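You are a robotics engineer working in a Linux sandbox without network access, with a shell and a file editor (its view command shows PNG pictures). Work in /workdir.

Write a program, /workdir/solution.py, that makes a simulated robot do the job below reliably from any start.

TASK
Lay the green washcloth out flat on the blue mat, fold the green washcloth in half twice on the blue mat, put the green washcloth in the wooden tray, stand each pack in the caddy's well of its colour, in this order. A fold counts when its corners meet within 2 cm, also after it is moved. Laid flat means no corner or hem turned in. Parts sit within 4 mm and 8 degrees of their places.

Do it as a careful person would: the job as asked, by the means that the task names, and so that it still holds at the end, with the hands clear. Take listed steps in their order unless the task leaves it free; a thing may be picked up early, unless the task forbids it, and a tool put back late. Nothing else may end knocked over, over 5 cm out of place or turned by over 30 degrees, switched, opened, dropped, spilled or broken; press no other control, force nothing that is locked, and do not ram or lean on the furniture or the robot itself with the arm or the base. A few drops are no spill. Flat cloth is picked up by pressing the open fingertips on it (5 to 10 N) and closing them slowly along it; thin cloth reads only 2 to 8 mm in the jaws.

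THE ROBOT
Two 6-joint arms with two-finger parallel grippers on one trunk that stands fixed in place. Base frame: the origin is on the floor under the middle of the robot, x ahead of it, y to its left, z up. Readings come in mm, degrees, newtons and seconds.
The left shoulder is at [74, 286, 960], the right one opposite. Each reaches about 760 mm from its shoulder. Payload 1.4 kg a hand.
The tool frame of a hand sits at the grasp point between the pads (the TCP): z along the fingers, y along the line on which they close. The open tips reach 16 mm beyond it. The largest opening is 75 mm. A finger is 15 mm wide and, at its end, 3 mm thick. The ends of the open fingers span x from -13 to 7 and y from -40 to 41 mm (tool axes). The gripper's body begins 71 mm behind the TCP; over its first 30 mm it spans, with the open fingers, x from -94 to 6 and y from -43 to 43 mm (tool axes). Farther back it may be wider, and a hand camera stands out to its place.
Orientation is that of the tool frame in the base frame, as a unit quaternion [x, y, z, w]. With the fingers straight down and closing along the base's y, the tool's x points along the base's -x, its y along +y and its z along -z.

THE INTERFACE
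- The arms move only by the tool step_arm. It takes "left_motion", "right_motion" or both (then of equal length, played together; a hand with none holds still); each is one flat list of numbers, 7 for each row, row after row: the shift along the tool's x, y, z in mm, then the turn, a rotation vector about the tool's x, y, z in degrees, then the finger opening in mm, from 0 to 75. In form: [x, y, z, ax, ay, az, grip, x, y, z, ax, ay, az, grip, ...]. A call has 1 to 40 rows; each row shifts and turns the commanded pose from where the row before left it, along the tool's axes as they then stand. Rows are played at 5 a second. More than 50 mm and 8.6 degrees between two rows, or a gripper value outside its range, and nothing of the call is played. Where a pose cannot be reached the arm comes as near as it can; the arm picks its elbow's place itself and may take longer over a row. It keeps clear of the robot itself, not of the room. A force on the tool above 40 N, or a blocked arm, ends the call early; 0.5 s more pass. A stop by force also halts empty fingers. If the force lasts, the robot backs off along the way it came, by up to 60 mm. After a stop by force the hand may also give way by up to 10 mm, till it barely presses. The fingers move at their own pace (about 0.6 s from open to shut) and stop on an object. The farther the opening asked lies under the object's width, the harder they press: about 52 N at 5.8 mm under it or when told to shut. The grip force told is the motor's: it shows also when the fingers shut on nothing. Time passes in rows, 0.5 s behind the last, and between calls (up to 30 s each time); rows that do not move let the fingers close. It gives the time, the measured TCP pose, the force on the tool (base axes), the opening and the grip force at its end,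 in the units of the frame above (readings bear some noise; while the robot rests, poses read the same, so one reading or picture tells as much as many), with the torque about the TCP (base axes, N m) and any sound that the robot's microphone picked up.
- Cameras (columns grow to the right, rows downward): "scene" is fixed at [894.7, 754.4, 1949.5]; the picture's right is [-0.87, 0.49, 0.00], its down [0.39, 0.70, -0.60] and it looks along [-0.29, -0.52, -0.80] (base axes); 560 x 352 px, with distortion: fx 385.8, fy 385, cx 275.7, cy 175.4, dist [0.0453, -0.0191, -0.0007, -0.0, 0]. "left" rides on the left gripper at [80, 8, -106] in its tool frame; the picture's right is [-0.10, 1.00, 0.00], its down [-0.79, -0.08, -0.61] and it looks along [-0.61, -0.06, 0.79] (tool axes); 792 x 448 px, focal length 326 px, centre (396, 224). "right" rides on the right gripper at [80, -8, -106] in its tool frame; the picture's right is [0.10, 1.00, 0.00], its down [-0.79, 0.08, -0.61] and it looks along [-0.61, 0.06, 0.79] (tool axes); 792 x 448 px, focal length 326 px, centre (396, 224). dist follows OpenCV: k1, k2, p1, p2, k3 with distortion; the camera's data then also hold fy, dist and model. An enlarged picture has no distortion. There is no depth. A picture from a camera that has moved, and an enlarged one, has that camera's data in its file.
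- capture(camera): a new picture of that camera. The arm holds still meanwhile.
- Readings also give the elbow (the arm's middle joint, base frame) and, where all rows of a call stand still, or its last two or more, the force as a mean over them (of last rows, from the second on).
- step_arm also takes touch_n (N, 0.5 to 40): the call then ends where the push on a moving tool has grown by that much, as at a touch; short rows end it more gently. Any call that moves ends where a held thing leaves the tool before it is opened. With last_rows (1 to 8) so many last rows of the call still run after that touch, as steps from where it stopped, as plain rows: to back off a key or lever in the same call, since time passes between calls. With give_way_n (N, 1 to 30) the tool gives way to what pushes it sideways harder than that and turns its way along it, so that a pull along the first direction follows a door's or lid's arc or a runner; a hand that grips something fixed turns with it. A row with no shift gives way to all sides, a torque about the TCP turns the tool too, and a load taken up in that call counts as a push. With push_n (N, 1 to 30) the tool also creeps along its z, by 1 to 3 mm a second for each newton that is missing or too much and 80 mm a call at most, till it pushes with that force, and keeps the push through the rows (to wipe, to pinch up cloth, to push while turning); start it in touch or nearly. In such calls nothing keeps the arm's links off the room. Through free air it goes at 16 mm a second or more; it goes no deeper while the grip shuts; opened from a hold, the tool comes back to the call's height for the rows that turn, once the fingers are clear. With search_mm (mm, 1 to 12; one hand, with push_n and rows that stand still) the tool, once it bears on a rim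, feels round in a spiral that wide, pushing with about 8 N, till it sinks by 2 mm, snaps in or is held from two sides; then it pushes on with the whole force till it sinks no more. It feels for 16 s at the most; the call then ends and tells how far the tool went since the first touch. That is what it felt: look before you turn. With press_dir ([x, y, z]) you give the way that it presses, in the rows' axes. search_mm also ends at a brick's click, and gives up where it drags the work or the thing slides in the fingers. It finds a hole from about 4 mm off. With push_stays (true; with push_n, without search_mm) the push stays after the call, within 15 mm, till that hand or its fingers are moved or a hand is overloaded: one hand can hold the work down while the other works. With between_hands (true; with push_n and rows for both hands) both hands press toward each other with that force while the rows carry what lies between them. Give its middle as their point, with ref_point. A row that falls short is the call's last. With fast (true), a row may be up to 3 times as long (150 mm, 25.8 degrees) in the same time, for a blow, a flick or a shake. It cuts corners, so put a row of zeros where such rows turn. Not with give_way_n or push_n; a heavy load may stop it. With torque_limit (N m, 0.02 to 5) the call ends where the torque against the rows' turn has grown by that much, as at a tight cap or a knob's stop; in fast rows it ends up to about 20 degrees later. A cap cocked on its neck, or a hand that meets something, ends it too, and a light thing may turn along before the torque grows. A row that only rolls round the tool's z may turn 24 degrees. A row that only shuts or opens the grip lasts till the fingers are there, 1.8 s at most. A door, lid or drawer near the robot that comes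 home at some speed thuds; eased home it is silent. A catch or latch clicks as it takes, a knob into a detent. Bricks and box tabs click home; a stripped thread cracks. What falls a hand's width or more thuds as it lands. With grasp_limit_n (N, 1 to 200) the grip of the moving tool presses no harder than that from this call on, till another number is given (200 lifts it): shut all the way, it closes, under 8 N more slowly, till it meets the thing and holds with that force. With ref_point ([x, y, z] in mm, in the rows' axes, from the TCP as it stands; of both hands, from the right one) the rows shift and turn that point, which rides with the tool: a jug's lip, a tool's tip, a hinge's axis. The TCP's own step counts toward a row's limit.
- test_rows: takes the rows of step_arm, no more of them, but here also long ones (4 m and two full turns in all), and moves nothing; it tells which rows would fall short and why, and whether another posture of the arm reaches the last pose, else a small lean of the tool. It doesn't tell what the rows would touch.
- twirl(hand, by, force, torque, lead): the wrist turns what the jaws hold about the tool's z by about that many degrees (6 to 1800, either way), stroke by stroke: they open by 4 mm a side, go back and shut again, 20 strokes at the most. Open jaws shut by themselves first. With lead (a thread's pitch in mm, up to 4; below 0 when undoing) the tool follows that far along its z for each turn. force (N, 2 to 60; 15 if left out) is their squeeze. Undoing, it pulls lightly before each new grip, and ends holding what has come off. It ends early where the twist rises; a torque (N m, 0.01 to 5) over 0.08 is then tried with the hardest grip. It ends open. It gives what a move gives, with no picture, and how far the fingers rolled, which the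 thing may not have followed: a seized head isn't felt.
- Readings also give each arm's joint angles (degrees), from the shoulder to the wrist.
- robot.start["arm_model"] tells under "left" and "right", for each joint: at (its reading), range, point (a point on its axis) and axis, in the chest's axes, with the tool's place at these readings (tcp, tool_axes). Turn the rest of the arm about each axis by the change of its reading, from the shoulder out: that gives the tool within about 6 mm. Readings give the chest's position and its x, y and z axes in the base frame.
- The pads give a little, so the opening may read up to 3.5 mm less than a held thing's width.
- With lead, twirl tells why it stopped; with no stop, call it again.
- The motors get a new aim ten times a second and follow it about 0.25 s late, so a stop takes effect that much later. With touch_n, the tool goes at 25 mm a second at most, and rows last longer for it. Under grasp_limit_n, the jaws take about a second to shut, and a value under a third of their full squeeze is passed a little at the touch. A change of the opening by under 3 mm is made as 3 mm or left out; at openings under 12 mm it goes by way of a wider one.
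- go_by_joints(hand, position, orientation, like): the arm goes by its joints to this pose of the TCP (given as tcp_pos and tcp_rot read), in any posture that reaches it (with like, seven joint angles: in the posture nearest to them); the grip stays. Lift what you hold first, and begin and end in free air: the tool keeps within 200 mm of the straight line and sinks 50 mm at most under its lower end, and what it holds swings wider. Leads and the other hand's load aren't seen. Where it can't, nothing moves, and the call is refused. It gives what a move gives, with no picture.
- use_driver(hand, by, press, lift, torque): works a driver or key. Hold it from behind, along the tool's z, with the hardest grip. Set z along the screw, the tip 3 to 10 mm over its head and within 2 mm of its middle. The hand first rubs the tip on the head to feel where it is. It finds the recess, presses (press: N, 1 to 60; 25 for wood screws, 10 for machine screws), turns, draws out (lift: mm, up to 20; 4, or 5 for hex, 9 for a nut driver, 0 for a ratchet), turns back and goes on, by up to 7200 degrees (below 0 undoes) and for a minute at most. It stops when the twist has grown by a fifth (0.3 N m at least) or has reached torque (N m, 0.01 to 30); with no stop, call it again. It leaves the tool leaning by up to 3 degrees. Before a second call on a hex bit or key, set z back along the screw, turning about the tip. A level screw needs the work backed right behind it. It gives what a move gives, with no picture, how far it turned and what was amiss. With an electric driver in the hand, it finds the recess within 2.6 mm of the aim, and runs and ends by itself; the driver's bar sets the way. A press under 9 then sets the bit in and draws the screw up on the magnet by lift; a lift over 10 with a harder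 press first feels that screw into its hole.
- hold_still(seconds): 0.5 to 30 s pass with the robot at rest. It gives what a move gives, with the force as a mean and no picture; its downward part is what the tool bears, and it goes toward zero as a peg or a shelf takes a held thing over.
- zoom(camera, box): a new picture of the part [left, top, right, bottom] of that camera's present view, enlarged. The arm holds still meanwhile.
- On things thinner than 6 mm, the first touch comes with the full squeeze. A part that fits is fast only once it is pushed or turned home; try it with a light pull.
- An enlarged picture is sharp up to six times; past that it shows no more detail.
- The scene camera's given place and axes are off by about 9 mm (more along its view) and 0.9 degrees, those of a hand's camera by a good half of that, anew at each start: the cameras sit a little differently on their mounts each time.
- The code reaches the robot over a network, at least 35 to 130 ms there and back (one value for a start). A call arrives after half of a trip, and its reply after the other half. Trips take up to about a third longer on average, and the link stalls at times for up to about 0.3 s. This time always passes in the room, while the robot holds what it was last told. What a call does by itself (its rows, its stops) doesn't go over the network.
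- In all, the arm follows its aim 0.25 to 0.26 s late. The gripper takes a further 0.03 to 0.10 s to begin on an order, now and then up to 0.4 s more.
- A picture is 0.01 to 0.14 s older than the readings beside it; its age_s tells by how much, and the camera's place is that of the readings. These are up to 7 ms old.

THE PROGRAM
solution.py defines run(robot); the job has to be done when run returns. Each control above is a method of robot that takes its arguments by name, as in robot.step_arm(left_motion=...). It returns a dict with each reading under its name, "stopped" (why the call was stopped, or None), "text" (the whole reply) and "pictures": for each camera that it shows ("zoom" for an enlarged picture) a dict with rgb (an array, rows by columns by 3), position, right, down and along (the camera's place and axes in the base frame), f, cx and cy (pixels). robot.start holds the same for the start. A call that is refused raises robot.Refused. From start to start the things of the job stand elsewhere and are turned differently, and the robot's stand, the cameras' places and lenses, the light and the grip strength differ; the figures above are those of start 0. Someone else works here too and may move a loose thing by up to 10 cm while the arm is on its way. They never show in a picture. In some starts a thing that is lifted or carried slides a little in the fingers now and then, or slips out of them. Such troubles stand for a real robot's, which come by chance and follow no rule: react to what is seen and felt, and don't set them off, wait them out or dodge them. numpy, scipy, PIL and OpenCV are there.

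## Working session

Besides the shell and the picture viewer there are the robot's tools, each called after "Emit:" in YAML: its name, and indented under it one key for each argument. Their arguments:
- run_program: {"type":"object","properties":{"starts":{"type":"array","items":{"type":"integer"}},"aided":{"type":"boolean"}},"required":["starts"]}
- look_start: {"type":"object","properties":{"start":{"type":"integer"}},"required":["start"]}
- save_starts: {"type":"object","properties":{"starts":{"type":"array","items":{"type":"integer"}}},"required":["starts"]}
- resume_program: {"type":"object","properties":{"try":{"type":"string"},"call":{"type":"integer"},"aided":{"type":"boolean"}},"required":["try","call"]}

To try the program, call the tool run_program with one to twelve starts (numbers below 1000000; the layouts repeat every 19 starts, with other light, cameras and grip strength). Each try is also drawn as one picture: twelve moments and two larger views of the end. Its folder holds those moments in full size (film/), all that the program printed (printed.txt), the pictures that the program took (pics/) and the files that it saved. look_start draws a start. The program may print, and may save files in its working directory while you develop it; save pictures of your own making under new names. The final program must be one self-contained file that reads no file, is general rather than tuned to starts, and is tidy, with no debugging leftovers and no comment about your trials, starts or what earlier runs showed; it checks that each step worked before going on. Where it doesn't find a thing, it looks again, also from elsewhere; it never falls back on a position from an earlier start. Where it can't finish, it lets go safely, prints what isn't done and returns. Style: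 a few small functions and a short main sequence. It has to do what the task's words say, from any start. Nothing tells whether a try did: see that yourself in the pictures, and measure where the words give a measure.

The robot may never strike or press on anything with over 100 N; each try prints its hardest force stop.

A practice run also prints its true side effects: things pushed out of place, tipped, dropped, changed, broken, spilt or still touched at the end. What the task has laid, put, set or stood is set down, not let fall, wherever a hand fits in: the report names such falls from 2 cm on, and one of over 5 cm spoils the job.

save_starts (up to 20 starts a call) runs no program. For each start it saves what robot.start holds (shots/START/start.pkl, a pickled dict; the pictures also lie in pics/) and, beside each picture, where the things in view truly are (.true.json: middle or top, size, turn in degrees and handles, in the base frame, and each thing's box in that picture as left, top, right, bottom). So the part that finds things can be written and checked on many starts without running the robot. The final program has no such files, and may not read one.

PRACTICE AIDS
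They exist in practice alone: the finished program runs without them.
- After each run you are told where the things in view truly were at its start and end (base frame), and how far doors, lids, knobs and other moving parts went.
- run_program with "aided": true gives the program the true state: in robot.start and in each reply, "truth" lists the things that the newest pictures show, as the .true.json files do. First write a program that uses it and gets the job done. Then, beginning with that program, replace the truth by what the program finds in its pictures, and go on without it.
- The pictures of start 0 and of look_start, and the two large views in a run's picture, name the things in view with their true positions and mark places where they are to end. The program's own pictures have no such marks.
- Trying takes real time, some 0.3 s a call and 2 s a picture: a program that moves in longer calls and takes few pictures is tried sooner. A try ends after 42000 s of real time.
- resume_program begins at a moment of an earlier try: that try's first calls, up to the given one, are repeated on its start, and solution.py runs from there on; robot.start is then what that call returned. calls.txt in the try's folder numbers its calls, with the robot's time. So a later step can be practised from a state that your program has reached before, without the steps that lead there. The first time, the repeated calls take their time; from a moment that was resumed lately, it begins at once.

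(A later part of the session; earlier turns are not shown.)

```bash
cd /workdir && wc -l src/*.py && ls runs | tail -5
```

```text
  425 src/a_core.py
  181 src/b_calib.py
   86 src/c_room.py
   88 src/c_sight.py
  118 src/d_pinch.py
  206 src/e_clothsight.py
  351 src/f_cloth.py
  223 src/g_packsight.py
  289 src/h_packs.py
   29 src/i_main.py
 1996 total
064_start3
064_start4
064_start6
064_start7
064_start9
```

```bash
cd /workdir && cat src/f_cloth.py
```

```text
# ---------------------------------------------------------------- laying the cloth flat

CORNER_INSET, HEM_SPAN = 22.0, 192.0
HANGING = [(280, 285), (305, 262)]      # the held hem's way, as (distance from its last place, height)
LAYING = [(255, 220), (140, 120), (55, 46), (15, 20), (15, 10)]


def flat_place(rig):
    return on_mat(rig, np.array([417, max(10, rig.mat[1] - 5)]), CLOTH + np.array([16, 40]))


def is_square(cloth):
    tips = cloth.tips()
    sides, diagonals = (norm(tips - np.roll(tips, k, 0)) for k in (1, 2))
    return cloth.area > 0.965 * CLOTH ** 2 and sides.min() > CLOTH - 12 and diagonals.min() > 1.35 * CLOTH


def lies_flat(rig, cloth):
    """Whether the cloth is a whole square, laid where and how the folds need it."""
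    return (is_square(cloth) and abs(cloth.yaw - rig.mat[2]) < 9 and norm(cloth.centre - flat_place(rig)) < 40
            and off_mat(rig, cloth.outline) < 0)


def off_mat(rig, points):
    """How far the farthest of the points lies beyond the mat's edge."""
    return (np.abs((points - rig.mat[:2]) @ turn('z', rig.mat[2])[:2, :2]) - MAT_SIZE / 2).max()


def hem_spot(arm, corner, yaw, way):
    """Where and how a hand takes its corner of the near (way is 1) or the far (-1) hem."""
    point = corner + 15 * way * toward(yaw) - 10 * arm.side * toward(yaw + 90)
    return point, leaning(arm, point, PINCH_HEIGHTS, yaw - 10 * arm.side * way, most=45)


def hem_effort(rig, corners, way):
    """How awkward it is for the hands to take the hem between a left and a right corner; infinite if they cannot."""
    yaw = heading(corners[0] - corners[1]) - 90
    effort = abs(yaw) / 3
    if abs(yaw) > 62 or corners[:, 0].min() < rig.mat[0] - MAT_SIZE[0] / 2 - 30:
        return np.inf
    for arm, corner in zip(rig.arms, corners):
        point, R = hem_spot(arm, corner, yaw, way)
        if R is None or clearance(tip_pose(point, TABLE, R), 48, cloth_blocks(rig)) < 9:
            return np.inf
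        effort += 0.6 * tilt_of(R)
    return effort


def hem_plans(rig, cloth):
    """Hems that lie open along the outline, as (cost, their left and right corner, yaw, way)."""
    for (i, _, blunt), (j, _, blunter) in itertools.permutations(cloth.corners(), 2):
        hem = np.roll(cloth.outline, -i, 0)[:(j - i) % len(cloth.outline) + 1]
        axes = turn('z', heading(hem[-1] - hem[0]))[:2, :2]
        chord, bow = norm(hem[-1] - hem[0]), np.abs((hem - hem[0]) @ axes[:, 1]).max()
        sticks_out = np.abs((cloth.outline - (hem[0] + hem[-1]) / 2) @ axes[:, 0]).max() - CLOTH / 2
        way = 1 if axes[0, 1] > 0 else -1
        if 236 < 2 * len(hem) < 285 and chord > 220 and bow < 30 and sticks_out < 32 and max(blunt, blunter) < 70:
            corners, doubt = hem[[0, -1]][::way], blunt + blunter + bow + 2 * max(0, sticks_out - 8)
            yield doubt + hem_effort(rig, corners, way), corners, heading(way * axes[:, 1]), way


def take_hem(rig, corners, yaw, way):
    """Pinch both corners of a hem after a close look at each; tells whether both hands hold."""
    spots = {arm: hem_spot(arm, corner, yaw, way) for arm, corner in zip(rig.arms, corners)}
    hover(rig, spots, 48)
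    for arm, corner in zip(rig.arms, corners):
        seen = free_corner(rig.look(arm), yaw + arm.side * (90 + 45 * way), corner, 45)
        if seen is not None:
            spots[arm] = spots[arm][0] + seen - corner, spots[arm][1]
    return pinch(rig, spots, corners.mean(0)) or set_down(rig, rig.arms)


def spread_out(rig, way):
    """Lift the held hem till the cloth hangs still, and lay the cloth on the mat by drawing it after the hands."""
    left, right = (arm.tip[:2] for arm in rig.arms)
    start, turned, yaw = (left + right) / 2, heading(left - right) - 90, rig.mat[2]
    trail = way * toward(yaw)
    hem = flat_place(rig) - trail * CLOTH / 2
    lift = [(start + (hem + 150 * trail - start) * part, turned + wrap(yaw - turned) * part, 70 + 215 * part)
            for part in np.linspace(0, 1, 5)]
    hang, lay = ([(hem + trail * out, yaw, up) for out, up in stops] for stops in (HANGING, LAYING))
    if not (carry_hem(rig, HEM_SPAN, way, lift + hang, rest=6) and carry_hem(rig, HEM_SPAN, way, lay, 30)):
        return set_down(rig, rig.arms)
    let_go(rig, rig.arms, 40, hem)
    return True


def prospect(rig, centre, goal):
    """The effort of taking a near hem once the cloth has been drawn to a goal, where it trails as a square, more or less."""
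    efforts = []
    for shift, turned in (([0, 0], 0), ([-20, 0], 7), ([20, 0], -7), ([0, -20], -7), ([0, 20], 7)):
        axis = heading(goal - centre) + turned
        square = rectangle(goal + shift - 150 * toward(axis), (CLOTH, CLOTH), axis + 45)
        to_tray = norm(np.linspace(square, np.roll(square, 1, 0), 5) - rig.tray.centre).min()
        effort = min(hem_effort(rig, square[[k - 1, k]], 1) for k in range(4))
        efforts.append(min(effort, 100) + 0.5 * max(0, 0.6 * TRAY - to_tray))
    return np.mean(efforts)


def drag_plans(rig, cloth):
    """Ways to draw the cloth out by a corner, onto the mat or back off it, as (cost, hand, spot, last pose)."""
    blocks = cloth_blocks(rig)
    goals = [rig.mat[:2] + offset for offset in itertools.product(range(-150, 181, 30), range(-120, 91, 30))]
    goals = [(goal, prospect(rig, cloth.centre, goal)) for goal in goals if 280 < goal[0] < 640]
    goals = sorted(goals, key=lambda goal: goal[1])[:24] + [(np.array([max(340, rig.mat[0] - 110), rig.mat[1] + 400]), 90)]
    grips = [(cloth.outline[k] + CORNER_INSET * inward, inward, blunt) for k, inward, blunt in cloth.corners()]
    grips += [(p + 25 * unit(cloth.centre - p), unit(cloth.centre - p), 130) for p in cloth.outline[::40]]
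    for (point, inward, blunt), arm in itertools.product(grips, rig.arms):
        for awkward, R in hand_poses(arm, point, PINCH_HEIGHTS, heading(inward), blocks, 50, 45, 180)[:1]:
            for goal, dearer in goals:
                against = abs(wrap(heading(goal - point) - heading(point - cloth.centre)))
                cost = blunt + dearer + 0.3 * against + max(0, against - 80) + 0.4 * max(0, 320 - norm(goal - point))
                yaw = yaw_of(R) + np.clip(wrap(heading(cloth.centre - goal) - heading(inward)), -45, 45)
                for later, last in hand_poses(arm, goal, [TABLE + 12], yaw, blocks, 30, 90)[:1]:
                    later += 3 * max(0, tilt_of(last) - 36)
                    yield cost + 0.6 * awkward + 0.3 * later, arm, (point, R), tip_pose(goal, TABLE + 28, last)


def drag(rig, arm, spot, last, high):
    """Draw the cloth low over the table, where it springs open as it trails; a stack is first hung up."""
    hover(rig, {arm: spot}, 50)
    if not pinch(rig, {arm: spot}):
        return set_down(rig, [arm])
    point, R = spot
    way = np.linspace(at(point, TRAY_TOP), at(last[0], TRAY_TOP), 30)
    high = high or min(block.distance(way).min() for block in cloth_blocks(rig)[1:]) < 25
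    if not (rig.move({arm: [tip_pose(point, TABLE + (240 if high else 28), R)]}) and rig.swing({arm: last}, 25, 0)):
        return set_down(rig, [arm])
    rig.move({arm: [shifted(arm.aim, -UP * 16)]}, rest=1)
    let_go(rig, [arm])
    return True


def lay_flat(rig):
    """Draw the cloth open by its corners until a hem can be taken, and lay it out by that; gives its outline."""
    chance, ways = np.random.default_rng(0), []

    def cheapest(plans):
        return min((plan for plan in plans if plan[0] < np.inf), default=None,
                   key=lambda plan: plan[0] + chance.normal(0, 4 * attempt))

    for attempt in range(18):
        cloth = see_cloth(rig)
        share = cloth.area / CLOTH ** 2
        if lies_flat(rig, cloth):
            return cloth
        if is_square(cloth) and attempt % 3 and slide(rig, cloth, flat_place(rig), rig.mat[2] - cloth.yaw):
            continue
        hems = hem_plans(rig, cloth) if len(ways) < 3 and share > 0.55 else ()
        plan = cheapest((cost + 80 * (ways[-1:] == [way]), corners, yaw, way) for cost, corners, yaw, way in hems)
        ways = ways + [plan[-1]] if plan else []
        if plan:
            take_hem(rig, *plan[1:]) and spread_out(rig, plan[-1])
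            continue
        plan = cheapest(drag_plans(rig, cloth))
        if plan:
            drag(rig, *plan[1:], high=share < 0.33 or attempt % 3 == 2 and share < 0.62)
    raise GiveUp('the washcloth could not be laid flat')


# ---------------------------------------------------------------- folding it and putting it away

TOP_LAYER_SHIFT = 6.0       # leftward; the second fold takes it up
SQUEEZE_TILT = 33           # an upright hand would shear the pad's layers
PAD_OPENING = 44
FLAP_GRIP, FLAP_FOOT, FLAP_RISE, FLAP_OPENING = np.array([50.0, 17]), np.array([52.0, -34]), 78.0, 54


def take_exactly(rig, arm, cloth, corner, spot, width, thickness, still=None):
    """Pinch near a corner, which the hand's camera first checks from just above; tells whether all layers are held."""
    point, R = spot
    ahead = toward(yaw_of(R))
    hover(rig, {arm: (point - ahead * (ahead @ (point - corner) - CORNER_INSET), R)}, width)
    fit = realign(cloth, rig.look(arm), corner, 100)
    held = fit is not None and pinch(rig, {arm: (point + fit[:2], R)}, still) and arm.width > thickness
    return held or set_down(rig, [arm])


def fold_once(rig, cloth):
    """Hang the cloth up by its near corners, lay its free half away from the robot and bring them back onto the free hem."""
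    yaw = cloth.yaw
    if not take_hem(rig, cloth.tips()[[3, 0]], yaw, 1):
        return False
    left, right = (arm.tip[:2] for arm in rig.arms)
    hem = (left + right) / 2

    def carry(*stops, step=25.0):
        return carry_hem(rig, norm(left - right), 1, [(hem + out * toward(yaw), yaw, up) for out, up in stops], step)

    if not carry((5, 120), (-25, 270), (-20, 240), (30, 195), (95, 135), (110, 100)):
        return set_down(rig, rig.arms)
    for stop in ((90, 82), (72, 70), (54, 62), (36, 58), (18, 56), (0, 56)):
        if not carry(stop):
            return set_down(rig, rig.arms)
        free = free_hem(rig, yaw)
        if free:
            break
    else:
        return spread_out(rig, 1) and False
    hem, yaw = free
    carry((36, 48))
    hem, yaw = free_hem(rig, yaw) or free
    hem, yaw = hem + TOP_LAYER_SHIFT * toward(yaw + 90), yaw - np.degrees(TOP_LAYER_SHIFT / CLOTH)
    carry((16, 30), (4.5, 14), step=12)
    rig.settle(rig.arms, 1.5, 1)
    let_go(rig, rig.arms, 40, hem)
    return True


def free_hem(rig, yaw):
    """The middle and the heading of the hem that lies under the two hands; None unless both its corners show."""
    left = free_corner(rig.look(rig.left), yaw + 135, rig.left.tip, 130)
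    right = None if left is None else free_corner(rig.look(rig.right), yaw - 135, rig.right.tip, 130)
    if right is not None and abs(norm(left - right) - CLOTH) < 12:
        return (left + right) / 2, heading(left - right) - 90
    return None


def flap_plan(rig, right, left):
    """The better hand to carry a strip's near right corner onto its near left: (cost, hand, first spot, last spot)."""
    yaw, plans = heading(left - right) - 90, [(np.inf, None, None, None)]
    axes = turn('z', yaw)[:2, :2]
    for arm in rig.arms:
        start, goal = right + axes @ FLAP_GRIP, left + axes @ (FLAP_FOOT + [0, 3 * arm.side])
        first = leaning(arm, start, PINCH_HEIGHTS, yaw, most=48, roll=7)      # the outer finger reaches down to the mat
        last = leaning(arm, goal, (TABLE + 15, TABLE + 100), yaw, most=48, roll=-50)
        spots = (start, first), (goal, last)
        if all(R is not None and clearance(tip_pose(p, TABLE + 15, R), FLAP_OPENING, cloth_blocks(rig)) > 4 for p, R in spots):
            plans.append((max(72 * abs(first[2, 0]), 93 * abs(last[2, 0])) + 8 * (arm is rig.right), arm, *spots))
    return min(plans, key=lambda plan: plan[0])


def strip_places(rig, strip):
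    """Where on the mat the strip could lie for its fold, as (cost, centre, yaw)."""
    for x, y, yaw in itertools.product(range(-140, 41, 20), range(-20, 41, 12), range(-30, 31, 10)):
        box = rectangle(rig.mat[:2] + [x, y], strip.size, yaw)
        if off_mat(rig, box) < -6:
            effort = 12 + 0.05 * norm(box.mean(0) - strip.centre) + 0.2 * abs(yaw - strip.yaw)
            yield flap_plan(rig, box[0], box[3])[0] + effort, box.mean(0), yaw


def fold_again(rig, strip):
    """Carry the strip's right end over to its left, leaning the hand so that the flap springs open flat."""
    right, left = strip.tip(strip.yaw - 115), strip.tip(strip.yaw + 135)
    across = unit(left - right)
    cost, arm, spot, end = flap_plan(rig, right, left)
    cost = np.inf if off_mat(rig, strip.outline) > 2 else cost
    if cost > 34:
        better, centre, yaw = min(strip_places(rig, strip), key=lambda place: place[0])
        if better < cost and slide(rig, strip, centre, yaw - strip.yaw):
            return False
    if arm is None or not take_exactly(rig, arm, strip, right, spot, FLAP_OPENING, 5.3, left):
        return False
    first, (goal, last) = spot[1], end
    start = arm.tip[:2]

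    def arc(parts, end):
        poses = []
        for part in parts:
            R = between((start, first), (start, last), part)[1]
            point = start + (end - start) * (1 - np.cos(np.pi * part)) / 2
            poses.append((at(point, TABLE + 18 + FLAP_RISE * np.sin(np.pi * part)) - R @ TIP, R))
        return rig.move({arm: poses}, 15, rest=1) and holds(arm)

    if not arc(np.linspace(0.1, 0.8, 8), goal - 15 * across):
        return set_down(rig, [arm])
    fit = realign(strip, rig.look(arm), left, 100)
    arc([0.9, 1], goal if fit is None else goal + fit[:2])
    rig.settle([arm], 1.5, 1)
    slip_out(rig, arm, 36)
    return True


def tray_plans(rig, arm):
    """Ways to end with the pad inside the tray, as (cost, the way from the held corner across the pad, last pose)."""
    tray, blocks = rig.tray, cloth_blocks(rig)
    for off, nearer, z in itertools.product(range(-45, 46, 5), (0, 12, 24), range(2, 42, 6)):
        yaw = arm.bearing(tray.centre) + off
        middle = tray.centre - toward(arm.bearing(tray.centre)) * nearer
        corners = (rectangle(middle, (120, 120), yaw + 45) - tray.centre) @ turn('z', tray.yaw)[:2, :2]
        room, point = TRAY / 2 - 5 - np.abs(corners).max(), middle - toward(yaw) * (85 - CORNER_INSET)
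        R = leaning(arm, point, [TRAY_FLOOR + z], yaw, SQUEEZE_TILT, 62) if room > 8 else None
        if R is not None and clearance(tip_pose(point, TRAY_FLOOR + z, R), PAD_OPENING, blocks) > 6:
            yield 1.2 * z + 0.6 * tilt_of(R) - room + 0.1 * abs(off), toward(yaw), tip_pose(point, TRAY_FLOOR + z, R)


def nearest_in_reach(arm, pose, most_tilt):
    for back in range(0, 300, 8):
        nearer = shifted(pose, -back * at(toward(arm.bearing(pose[0])), 0))
        R = leaning(arm, nearer[0] + nearer[1] @ TIP, [nearer[0][2]], yaw_of(pose[1]), int(tilt_of(pose[1])), most_tilt)
        if R is not None:
            return tip_pose(nearer[0] + nearer[1] @ TIP, nearer[0][2], R)
    return pose


def into_tray(rig, pad):
    """Squeeze the corner where the cloth's four corners lie, and lay the pad in the tray by drawing it back."""
    arm, corner, inward = rig.left, pad.tip(pad.yaw + 135), toward(pad.yaw - 45)
    see_tray(rig)
    plan = min(tray_plans(rig, arm), key=lambda plan: plan[0], default=None)
    if plan is None:
        raise GiveUp('the wooden tray is out of reach')
    _, across, last = plan
    point = corner + 22 * inward
    grasps = [facing(pad.yaw - 45, tilt) for tilt in sorted(range(0, 40, 3), key=lambda tilt: abs(tilt - tilt_of(last[1])))]
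    grasps = [R for R in grasps for poses in [[tip_pose(point, z, R) for z in PINCH_HEIGHTS]]
              if all(arm.reaches(pose) and clearance(pose, 72, cloth_blocks(rig)) > 9 for pose in poses)]
    if not grasps or not take_exactly(rig, arm, pad, corner, (point, grasps[0]), 72, 3):
        return False
    lay = [nearest_in_reach(arm, shifted(last, at(across * out, up)), 66) for out, up in ((130, 165), (130, 115), (50, 35))]
    lift = [tip_pose(point + inward * out, TABLE + up, grasps[0]) for out, up in ((0, 50), (50, 180))]
    if not (rig.move({arm: lift}, 15) and holds(arm) and rig.swing({arm: lay[0]}, 20) and holds(arm)
            and rig.move({arm: lay[1:] + [last]}, 15, rest=1)):
        return set_down(rig, [arm])
    arm.grip = arm.width
    rig.set_grip([arm], PAD_OPENING, rows=10)
    above = shifted(last, UP * 70)
    rig.move({arm: [shifted(last, UP * 12 - 15 * last[1][:, 2]), shifted(above, -30 * last[1][:, 2])]}, 12)
    arm.grip = 0.0
    rig.move({arm: [above, tip_pose(last[0] + last[1] @ TIP, TRAY_FLOOR + 10, last[1]), above]}, 10)      # smooths the ridge that the fingers left
    return True


def is_strip(rig, cloth):
    return cloth.fills([115, 240], [150, 288], 32)


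def is_pad(rig, cloth):
    return cloth.fills(115, 158, 28)


def is_in_tray(rig, cloth):
    return cloth.fills(112, 165, 32) and norm(cloth.centre - rig.tray.centre) < 50


def put_cloth_away(rig):
    """Lay the cloth flat, fold it twice and put it in the tray; a step that fails is repeated, or all is begun anew."""
    steps = (fold_once, fold_again, into_tray)
    states = ((lies_flat, ONE_LAYER), (is_strip, TWO_LAYERS), (is_pad, FOUR_LAYERS), (is_in_tray, FOUR_LAYERS))
    done, cloth = 0, lay_flat(rig)
    for _ in range(14):
        went = steps[done](rig, cloth)
        done += went
        cloth = see_cloth(rig, states[done][1])
        if not states[done][0](rig, cloth):
            done, cloth = 0, lay_flat(rig)
        if done == len(steps):
            return
    raise GiveUp('the washcloth could not be folded and put in the tray')
```

```bash
cd /workdir && cat src/d_pinch.py src/i_main.py
```

```text
# ---------------------------------------------------------------- handling the cloth

HOVER = TABLE + 75
PINCH_HEIGHTS = (TABLE - 5, HOVER)


def on_mat(rig, ideal, size):
    """The place nearest to the ideal one where a rectangle of this size lies well within the mat."""
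    axes, room = turn('z', rig.mat[2])[:2, :2], (MAT_SIZE - size) / 2 - 12
    return rig.mat[:2] + axes @ np.clip((ideal - rig.mat[:2]) @ axes, -room, room)


def cloth_blocks(rig):
    """What the hands keep clear of while they work on the cloth: the packs' side of the table and the tray's walls."""
    walls = [Block(rig.tray.centre + (TRAY / 2 - 3) * toward(rig.tray.yaw + k), TRAY_TOP, (6, TRAY), rig.tray.yaw + k)
             for k in range(0, 360, 90)]
    return [Block(rig.mat[:2] + 485 * toward(rig.mat[2] - 90), 855, (1500, 600), rig.mat[2])] + walls


def holds(arm):
    return arm.grip == 0 and arm.width > 0.9


def press_depth(arm, point):
    """How far below the table to aim for a press of about 7 N: the arm is softer the farther out it is."""
    return np.clip(7.0 * (norm(point[:2] - arm.base[:2]) / 330) ** 1.6 - 2, 2, 9)


def hover(rig, spots, width):
    """Bring open hands over their spots, each given as (point, orientation); an idle hand is parked first."""
    for arm in rig.arms:
        if arm not in spots and norm(arm.aim[0] - parked(arm)[0]) > 30:
            rig.swing({arm: parked(arm)})
        arm.grip = width if arm in spots else arm.grip
    return rig.swing({arm: tip_pose(p, HOVER, R) for arm, (p, R) in spots.items()})


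def work_jaws(rig, arms, width, rows, still=None):
    """Open or shut the jaws slowly; given a point, the finger nearer to it stays in its place."""
    if still is None:
        return rig.set_grip(arms, width, rows)
    ends = {}
    for arm in arms:
        jaws = arm.aim[1][:, 1] * np.sign(arm.aim[1][:2, 1] @ (still - arm.tip[:2]))
        ends[arm] = [shifted(arm.aim, jaws * (arm.width - max(width, 5)) / 2)]
    travel = max(norm(end[0] - arm.aim[0]) for arm, (end,) in ends.items())
    return rig.move(ends, travel / rows + 0.01, rest=1, grip=width)


def pinch(rig, spots, still=None):
    """Press the open fingertips on the cloth, close them slowly and ease off; tells whether all hands hold."""
    rig.move({arm: [tip_pose(p, TABLE + 28, R)] for arm, (p, R) in spots.items()}, 20, rest=2)
    rig.settle(spots, 2.0, 1)
    rig.move({arm: [tip_pose(p, MAT_TOP - press_depth(arm, p), R)] for arm, (p, R) in spots.items()}, 7)
    if not work_jaws(rig, spots, 0, 12, still):
        rig.set_grip(spots, 0, rows=2)
    rig.move({arm: [tip_pose(arm.tip, TABLE + 14, R)] for arm, (_, R) in spots.items()}, 8)
    return all(holds(arm) for arm in spots)


def let_go(rig, arms, width=30.0, still=None):
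    work_jaws(rig, arms, width, 4, still)
    rig.move({arm: [shifted(arm.aim, UP * 25), shifted(arm.aim, UP * max(30, HOVER + 35 - arm.tip[2]))] for arm in arms}, 15)


def slip_out(rig, arm, width):
    """Open a leaning hand without pressing its lower finger down, and draw it back along its fingers."""
    jaws = arm.aim[1][:, 1]
    arm.grip = width
    rig.move({arm: [shifted(arm.aim, jaws * np.clip(3 * jaws[2], -1, 1) * (width - arm.width) / 2)]}, 4, rest=2)
    back = -35 * arm.aim[1][:, 2]
    rig.move({arm: [shifted(arm.aim, back * [1.3, 1.3, 1]), shifted(arm.aim, back + UP * 60)]}, 12)


def set_down(rig, arms):
    """After a miss or a slip: take the empty hands away, and lay down what the others still hold."""
    for arm in sorted(arms, key=holds):
        if holds(arm) and arm.tip[2] > TABLE + 35:
            spot = on_mat(rig, np.array([350, 130 * arm.side]), 100)
            rig.swing({arm: tip_pose(spot, TABLE + 20, facing(arm.bearing(spot)))}, 22)
        let_go(rig, [arm], max(30.0, arm.grip))
        rig.swing({arm: parked(arm)})
    return False


def carry_hem(rig, span, way, stops, step=25.0, rest=1):
    """Carry a hem with both hands, so far apart, through stops given as its (middle, yaw, height over the table)."""
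    routes = {arm: [] for arm in rig.arms}
    try:
        for arm, (middle, yaw, height) in itertools.product(rig.arms, stops):
            point, R = middle + arm.side * span / 2 * toward(yaw + 90), facing(yaw - 10 * arm.side * way)
            lean = tilt_of(arm.leaned(tip_pose(point, TABLE + height, R))[1])     # lifts the cloth's edge, and so all of it
            routes[arm].append(tip_pose(point, TABLE + height - 1.4 * lean * np.clip(height / 200 - 0.2, 0, 1), R))
        return rig.move(routes, step, rest) and all(holds(arm) for arm in rig.arms)
    except GiveUp:
        return False


def slide(rig, cloth, goal, turned):
    """Press the open fingertips on the cloth, and slide it to a goal while turning it by so many degrees."""
    plans, long = [], turn('z', cloth.yaw)[:2, cloth.size.argmax()] * cloth.size.max()
    for arm, along, off in itertools.product(rig.arms, (0, -0.14, 0.14, -0.27, 0.27), range(-60, 61, 15)):
        ends = cloth.centre + along * long, goal + along * turn('z', turned)[:2, :2] @ long
        yaw = arm.bearing(cloth.centre) + off - turned / 2
        Rs = [leaning(arm, point, PINCH_HEIGHTS, yaw + part * turned, most=48) for part, point in enumerate(ends)]
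        if all(R is not None and clearance(tip_pose(point, TABLE, R), 70, cloth_blocks(rig)) > 9 for point, R in zip(ends, Rs)):
            plans.append((max(map(tilt_of, Rs)) + 80 * abs(along) + 0.1 * abs(off), arm, ends, Rs))
    if not plans:
        return False
    _, arm, ends, Rs = min(plans, key=lambda plan: plan[0])
    hover(rig, {arm: (ends[0], Rs[0])}, 70)
    first, last = (tip_pose(point, cloth.levels[-1] + 1 - press_depth(arm, point), R) for point, R in zip(ends, Rs))
    rig.move({arm: [shifted(first, UP * 30), first]}, 10)
    rig.move({arm: [last]}, 10, rest=1)
    rig.move({arm: [shifted(last, UP * 25), shifted(last, UP * 100)]}, 15)
    return True


# ---------------------------------------------------------------- the job

def stand_down(rig):
    """Set down on the mat whatever a hand still holds, and take both hands out of the way."""
    for arm in rig.arms:
        if holds(arm) and rig.mat is not None:
            above = at(on_mat(rig, np.array([400, 100 * arm.side]), 100), PACKS_TOP + 90), arm.aim[1]
            rig.move({arm: [lifted(arm, arm.aim, above[0][2])]}, 18)
            rig.swing({arm: above}, 25)
            rig.move({arm: [(at(above[0], TABLE + 25), above[1])]}, 10, touch_n=8)
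            let_go(rig, [arm], min(75.0, arm.width + 25))
        rig.move({arm: [lifted(arm, arm.aim, PACKS_TOP + 50)]}, 18)
        rig.swing({arm: parked(arm)})


def run(robot):
    rig = Rig(robot)
    undone = ['fold the washcloth and put it in the tray', 'stand the packs in their wells']
    try:
        views = calibrate(rig)
        find_wall(rig, views)
        see_tray(rig, views)
        put_cloth_away(rig)
        undone.pop(0)
        stand_packs(rig)
        print('All done.')
    except (GiveUp, robot.Refused) as trouble:
        print(f'Not done: {"; ".join(undone)} ({trouble}).')
    stand_down(rig)
```

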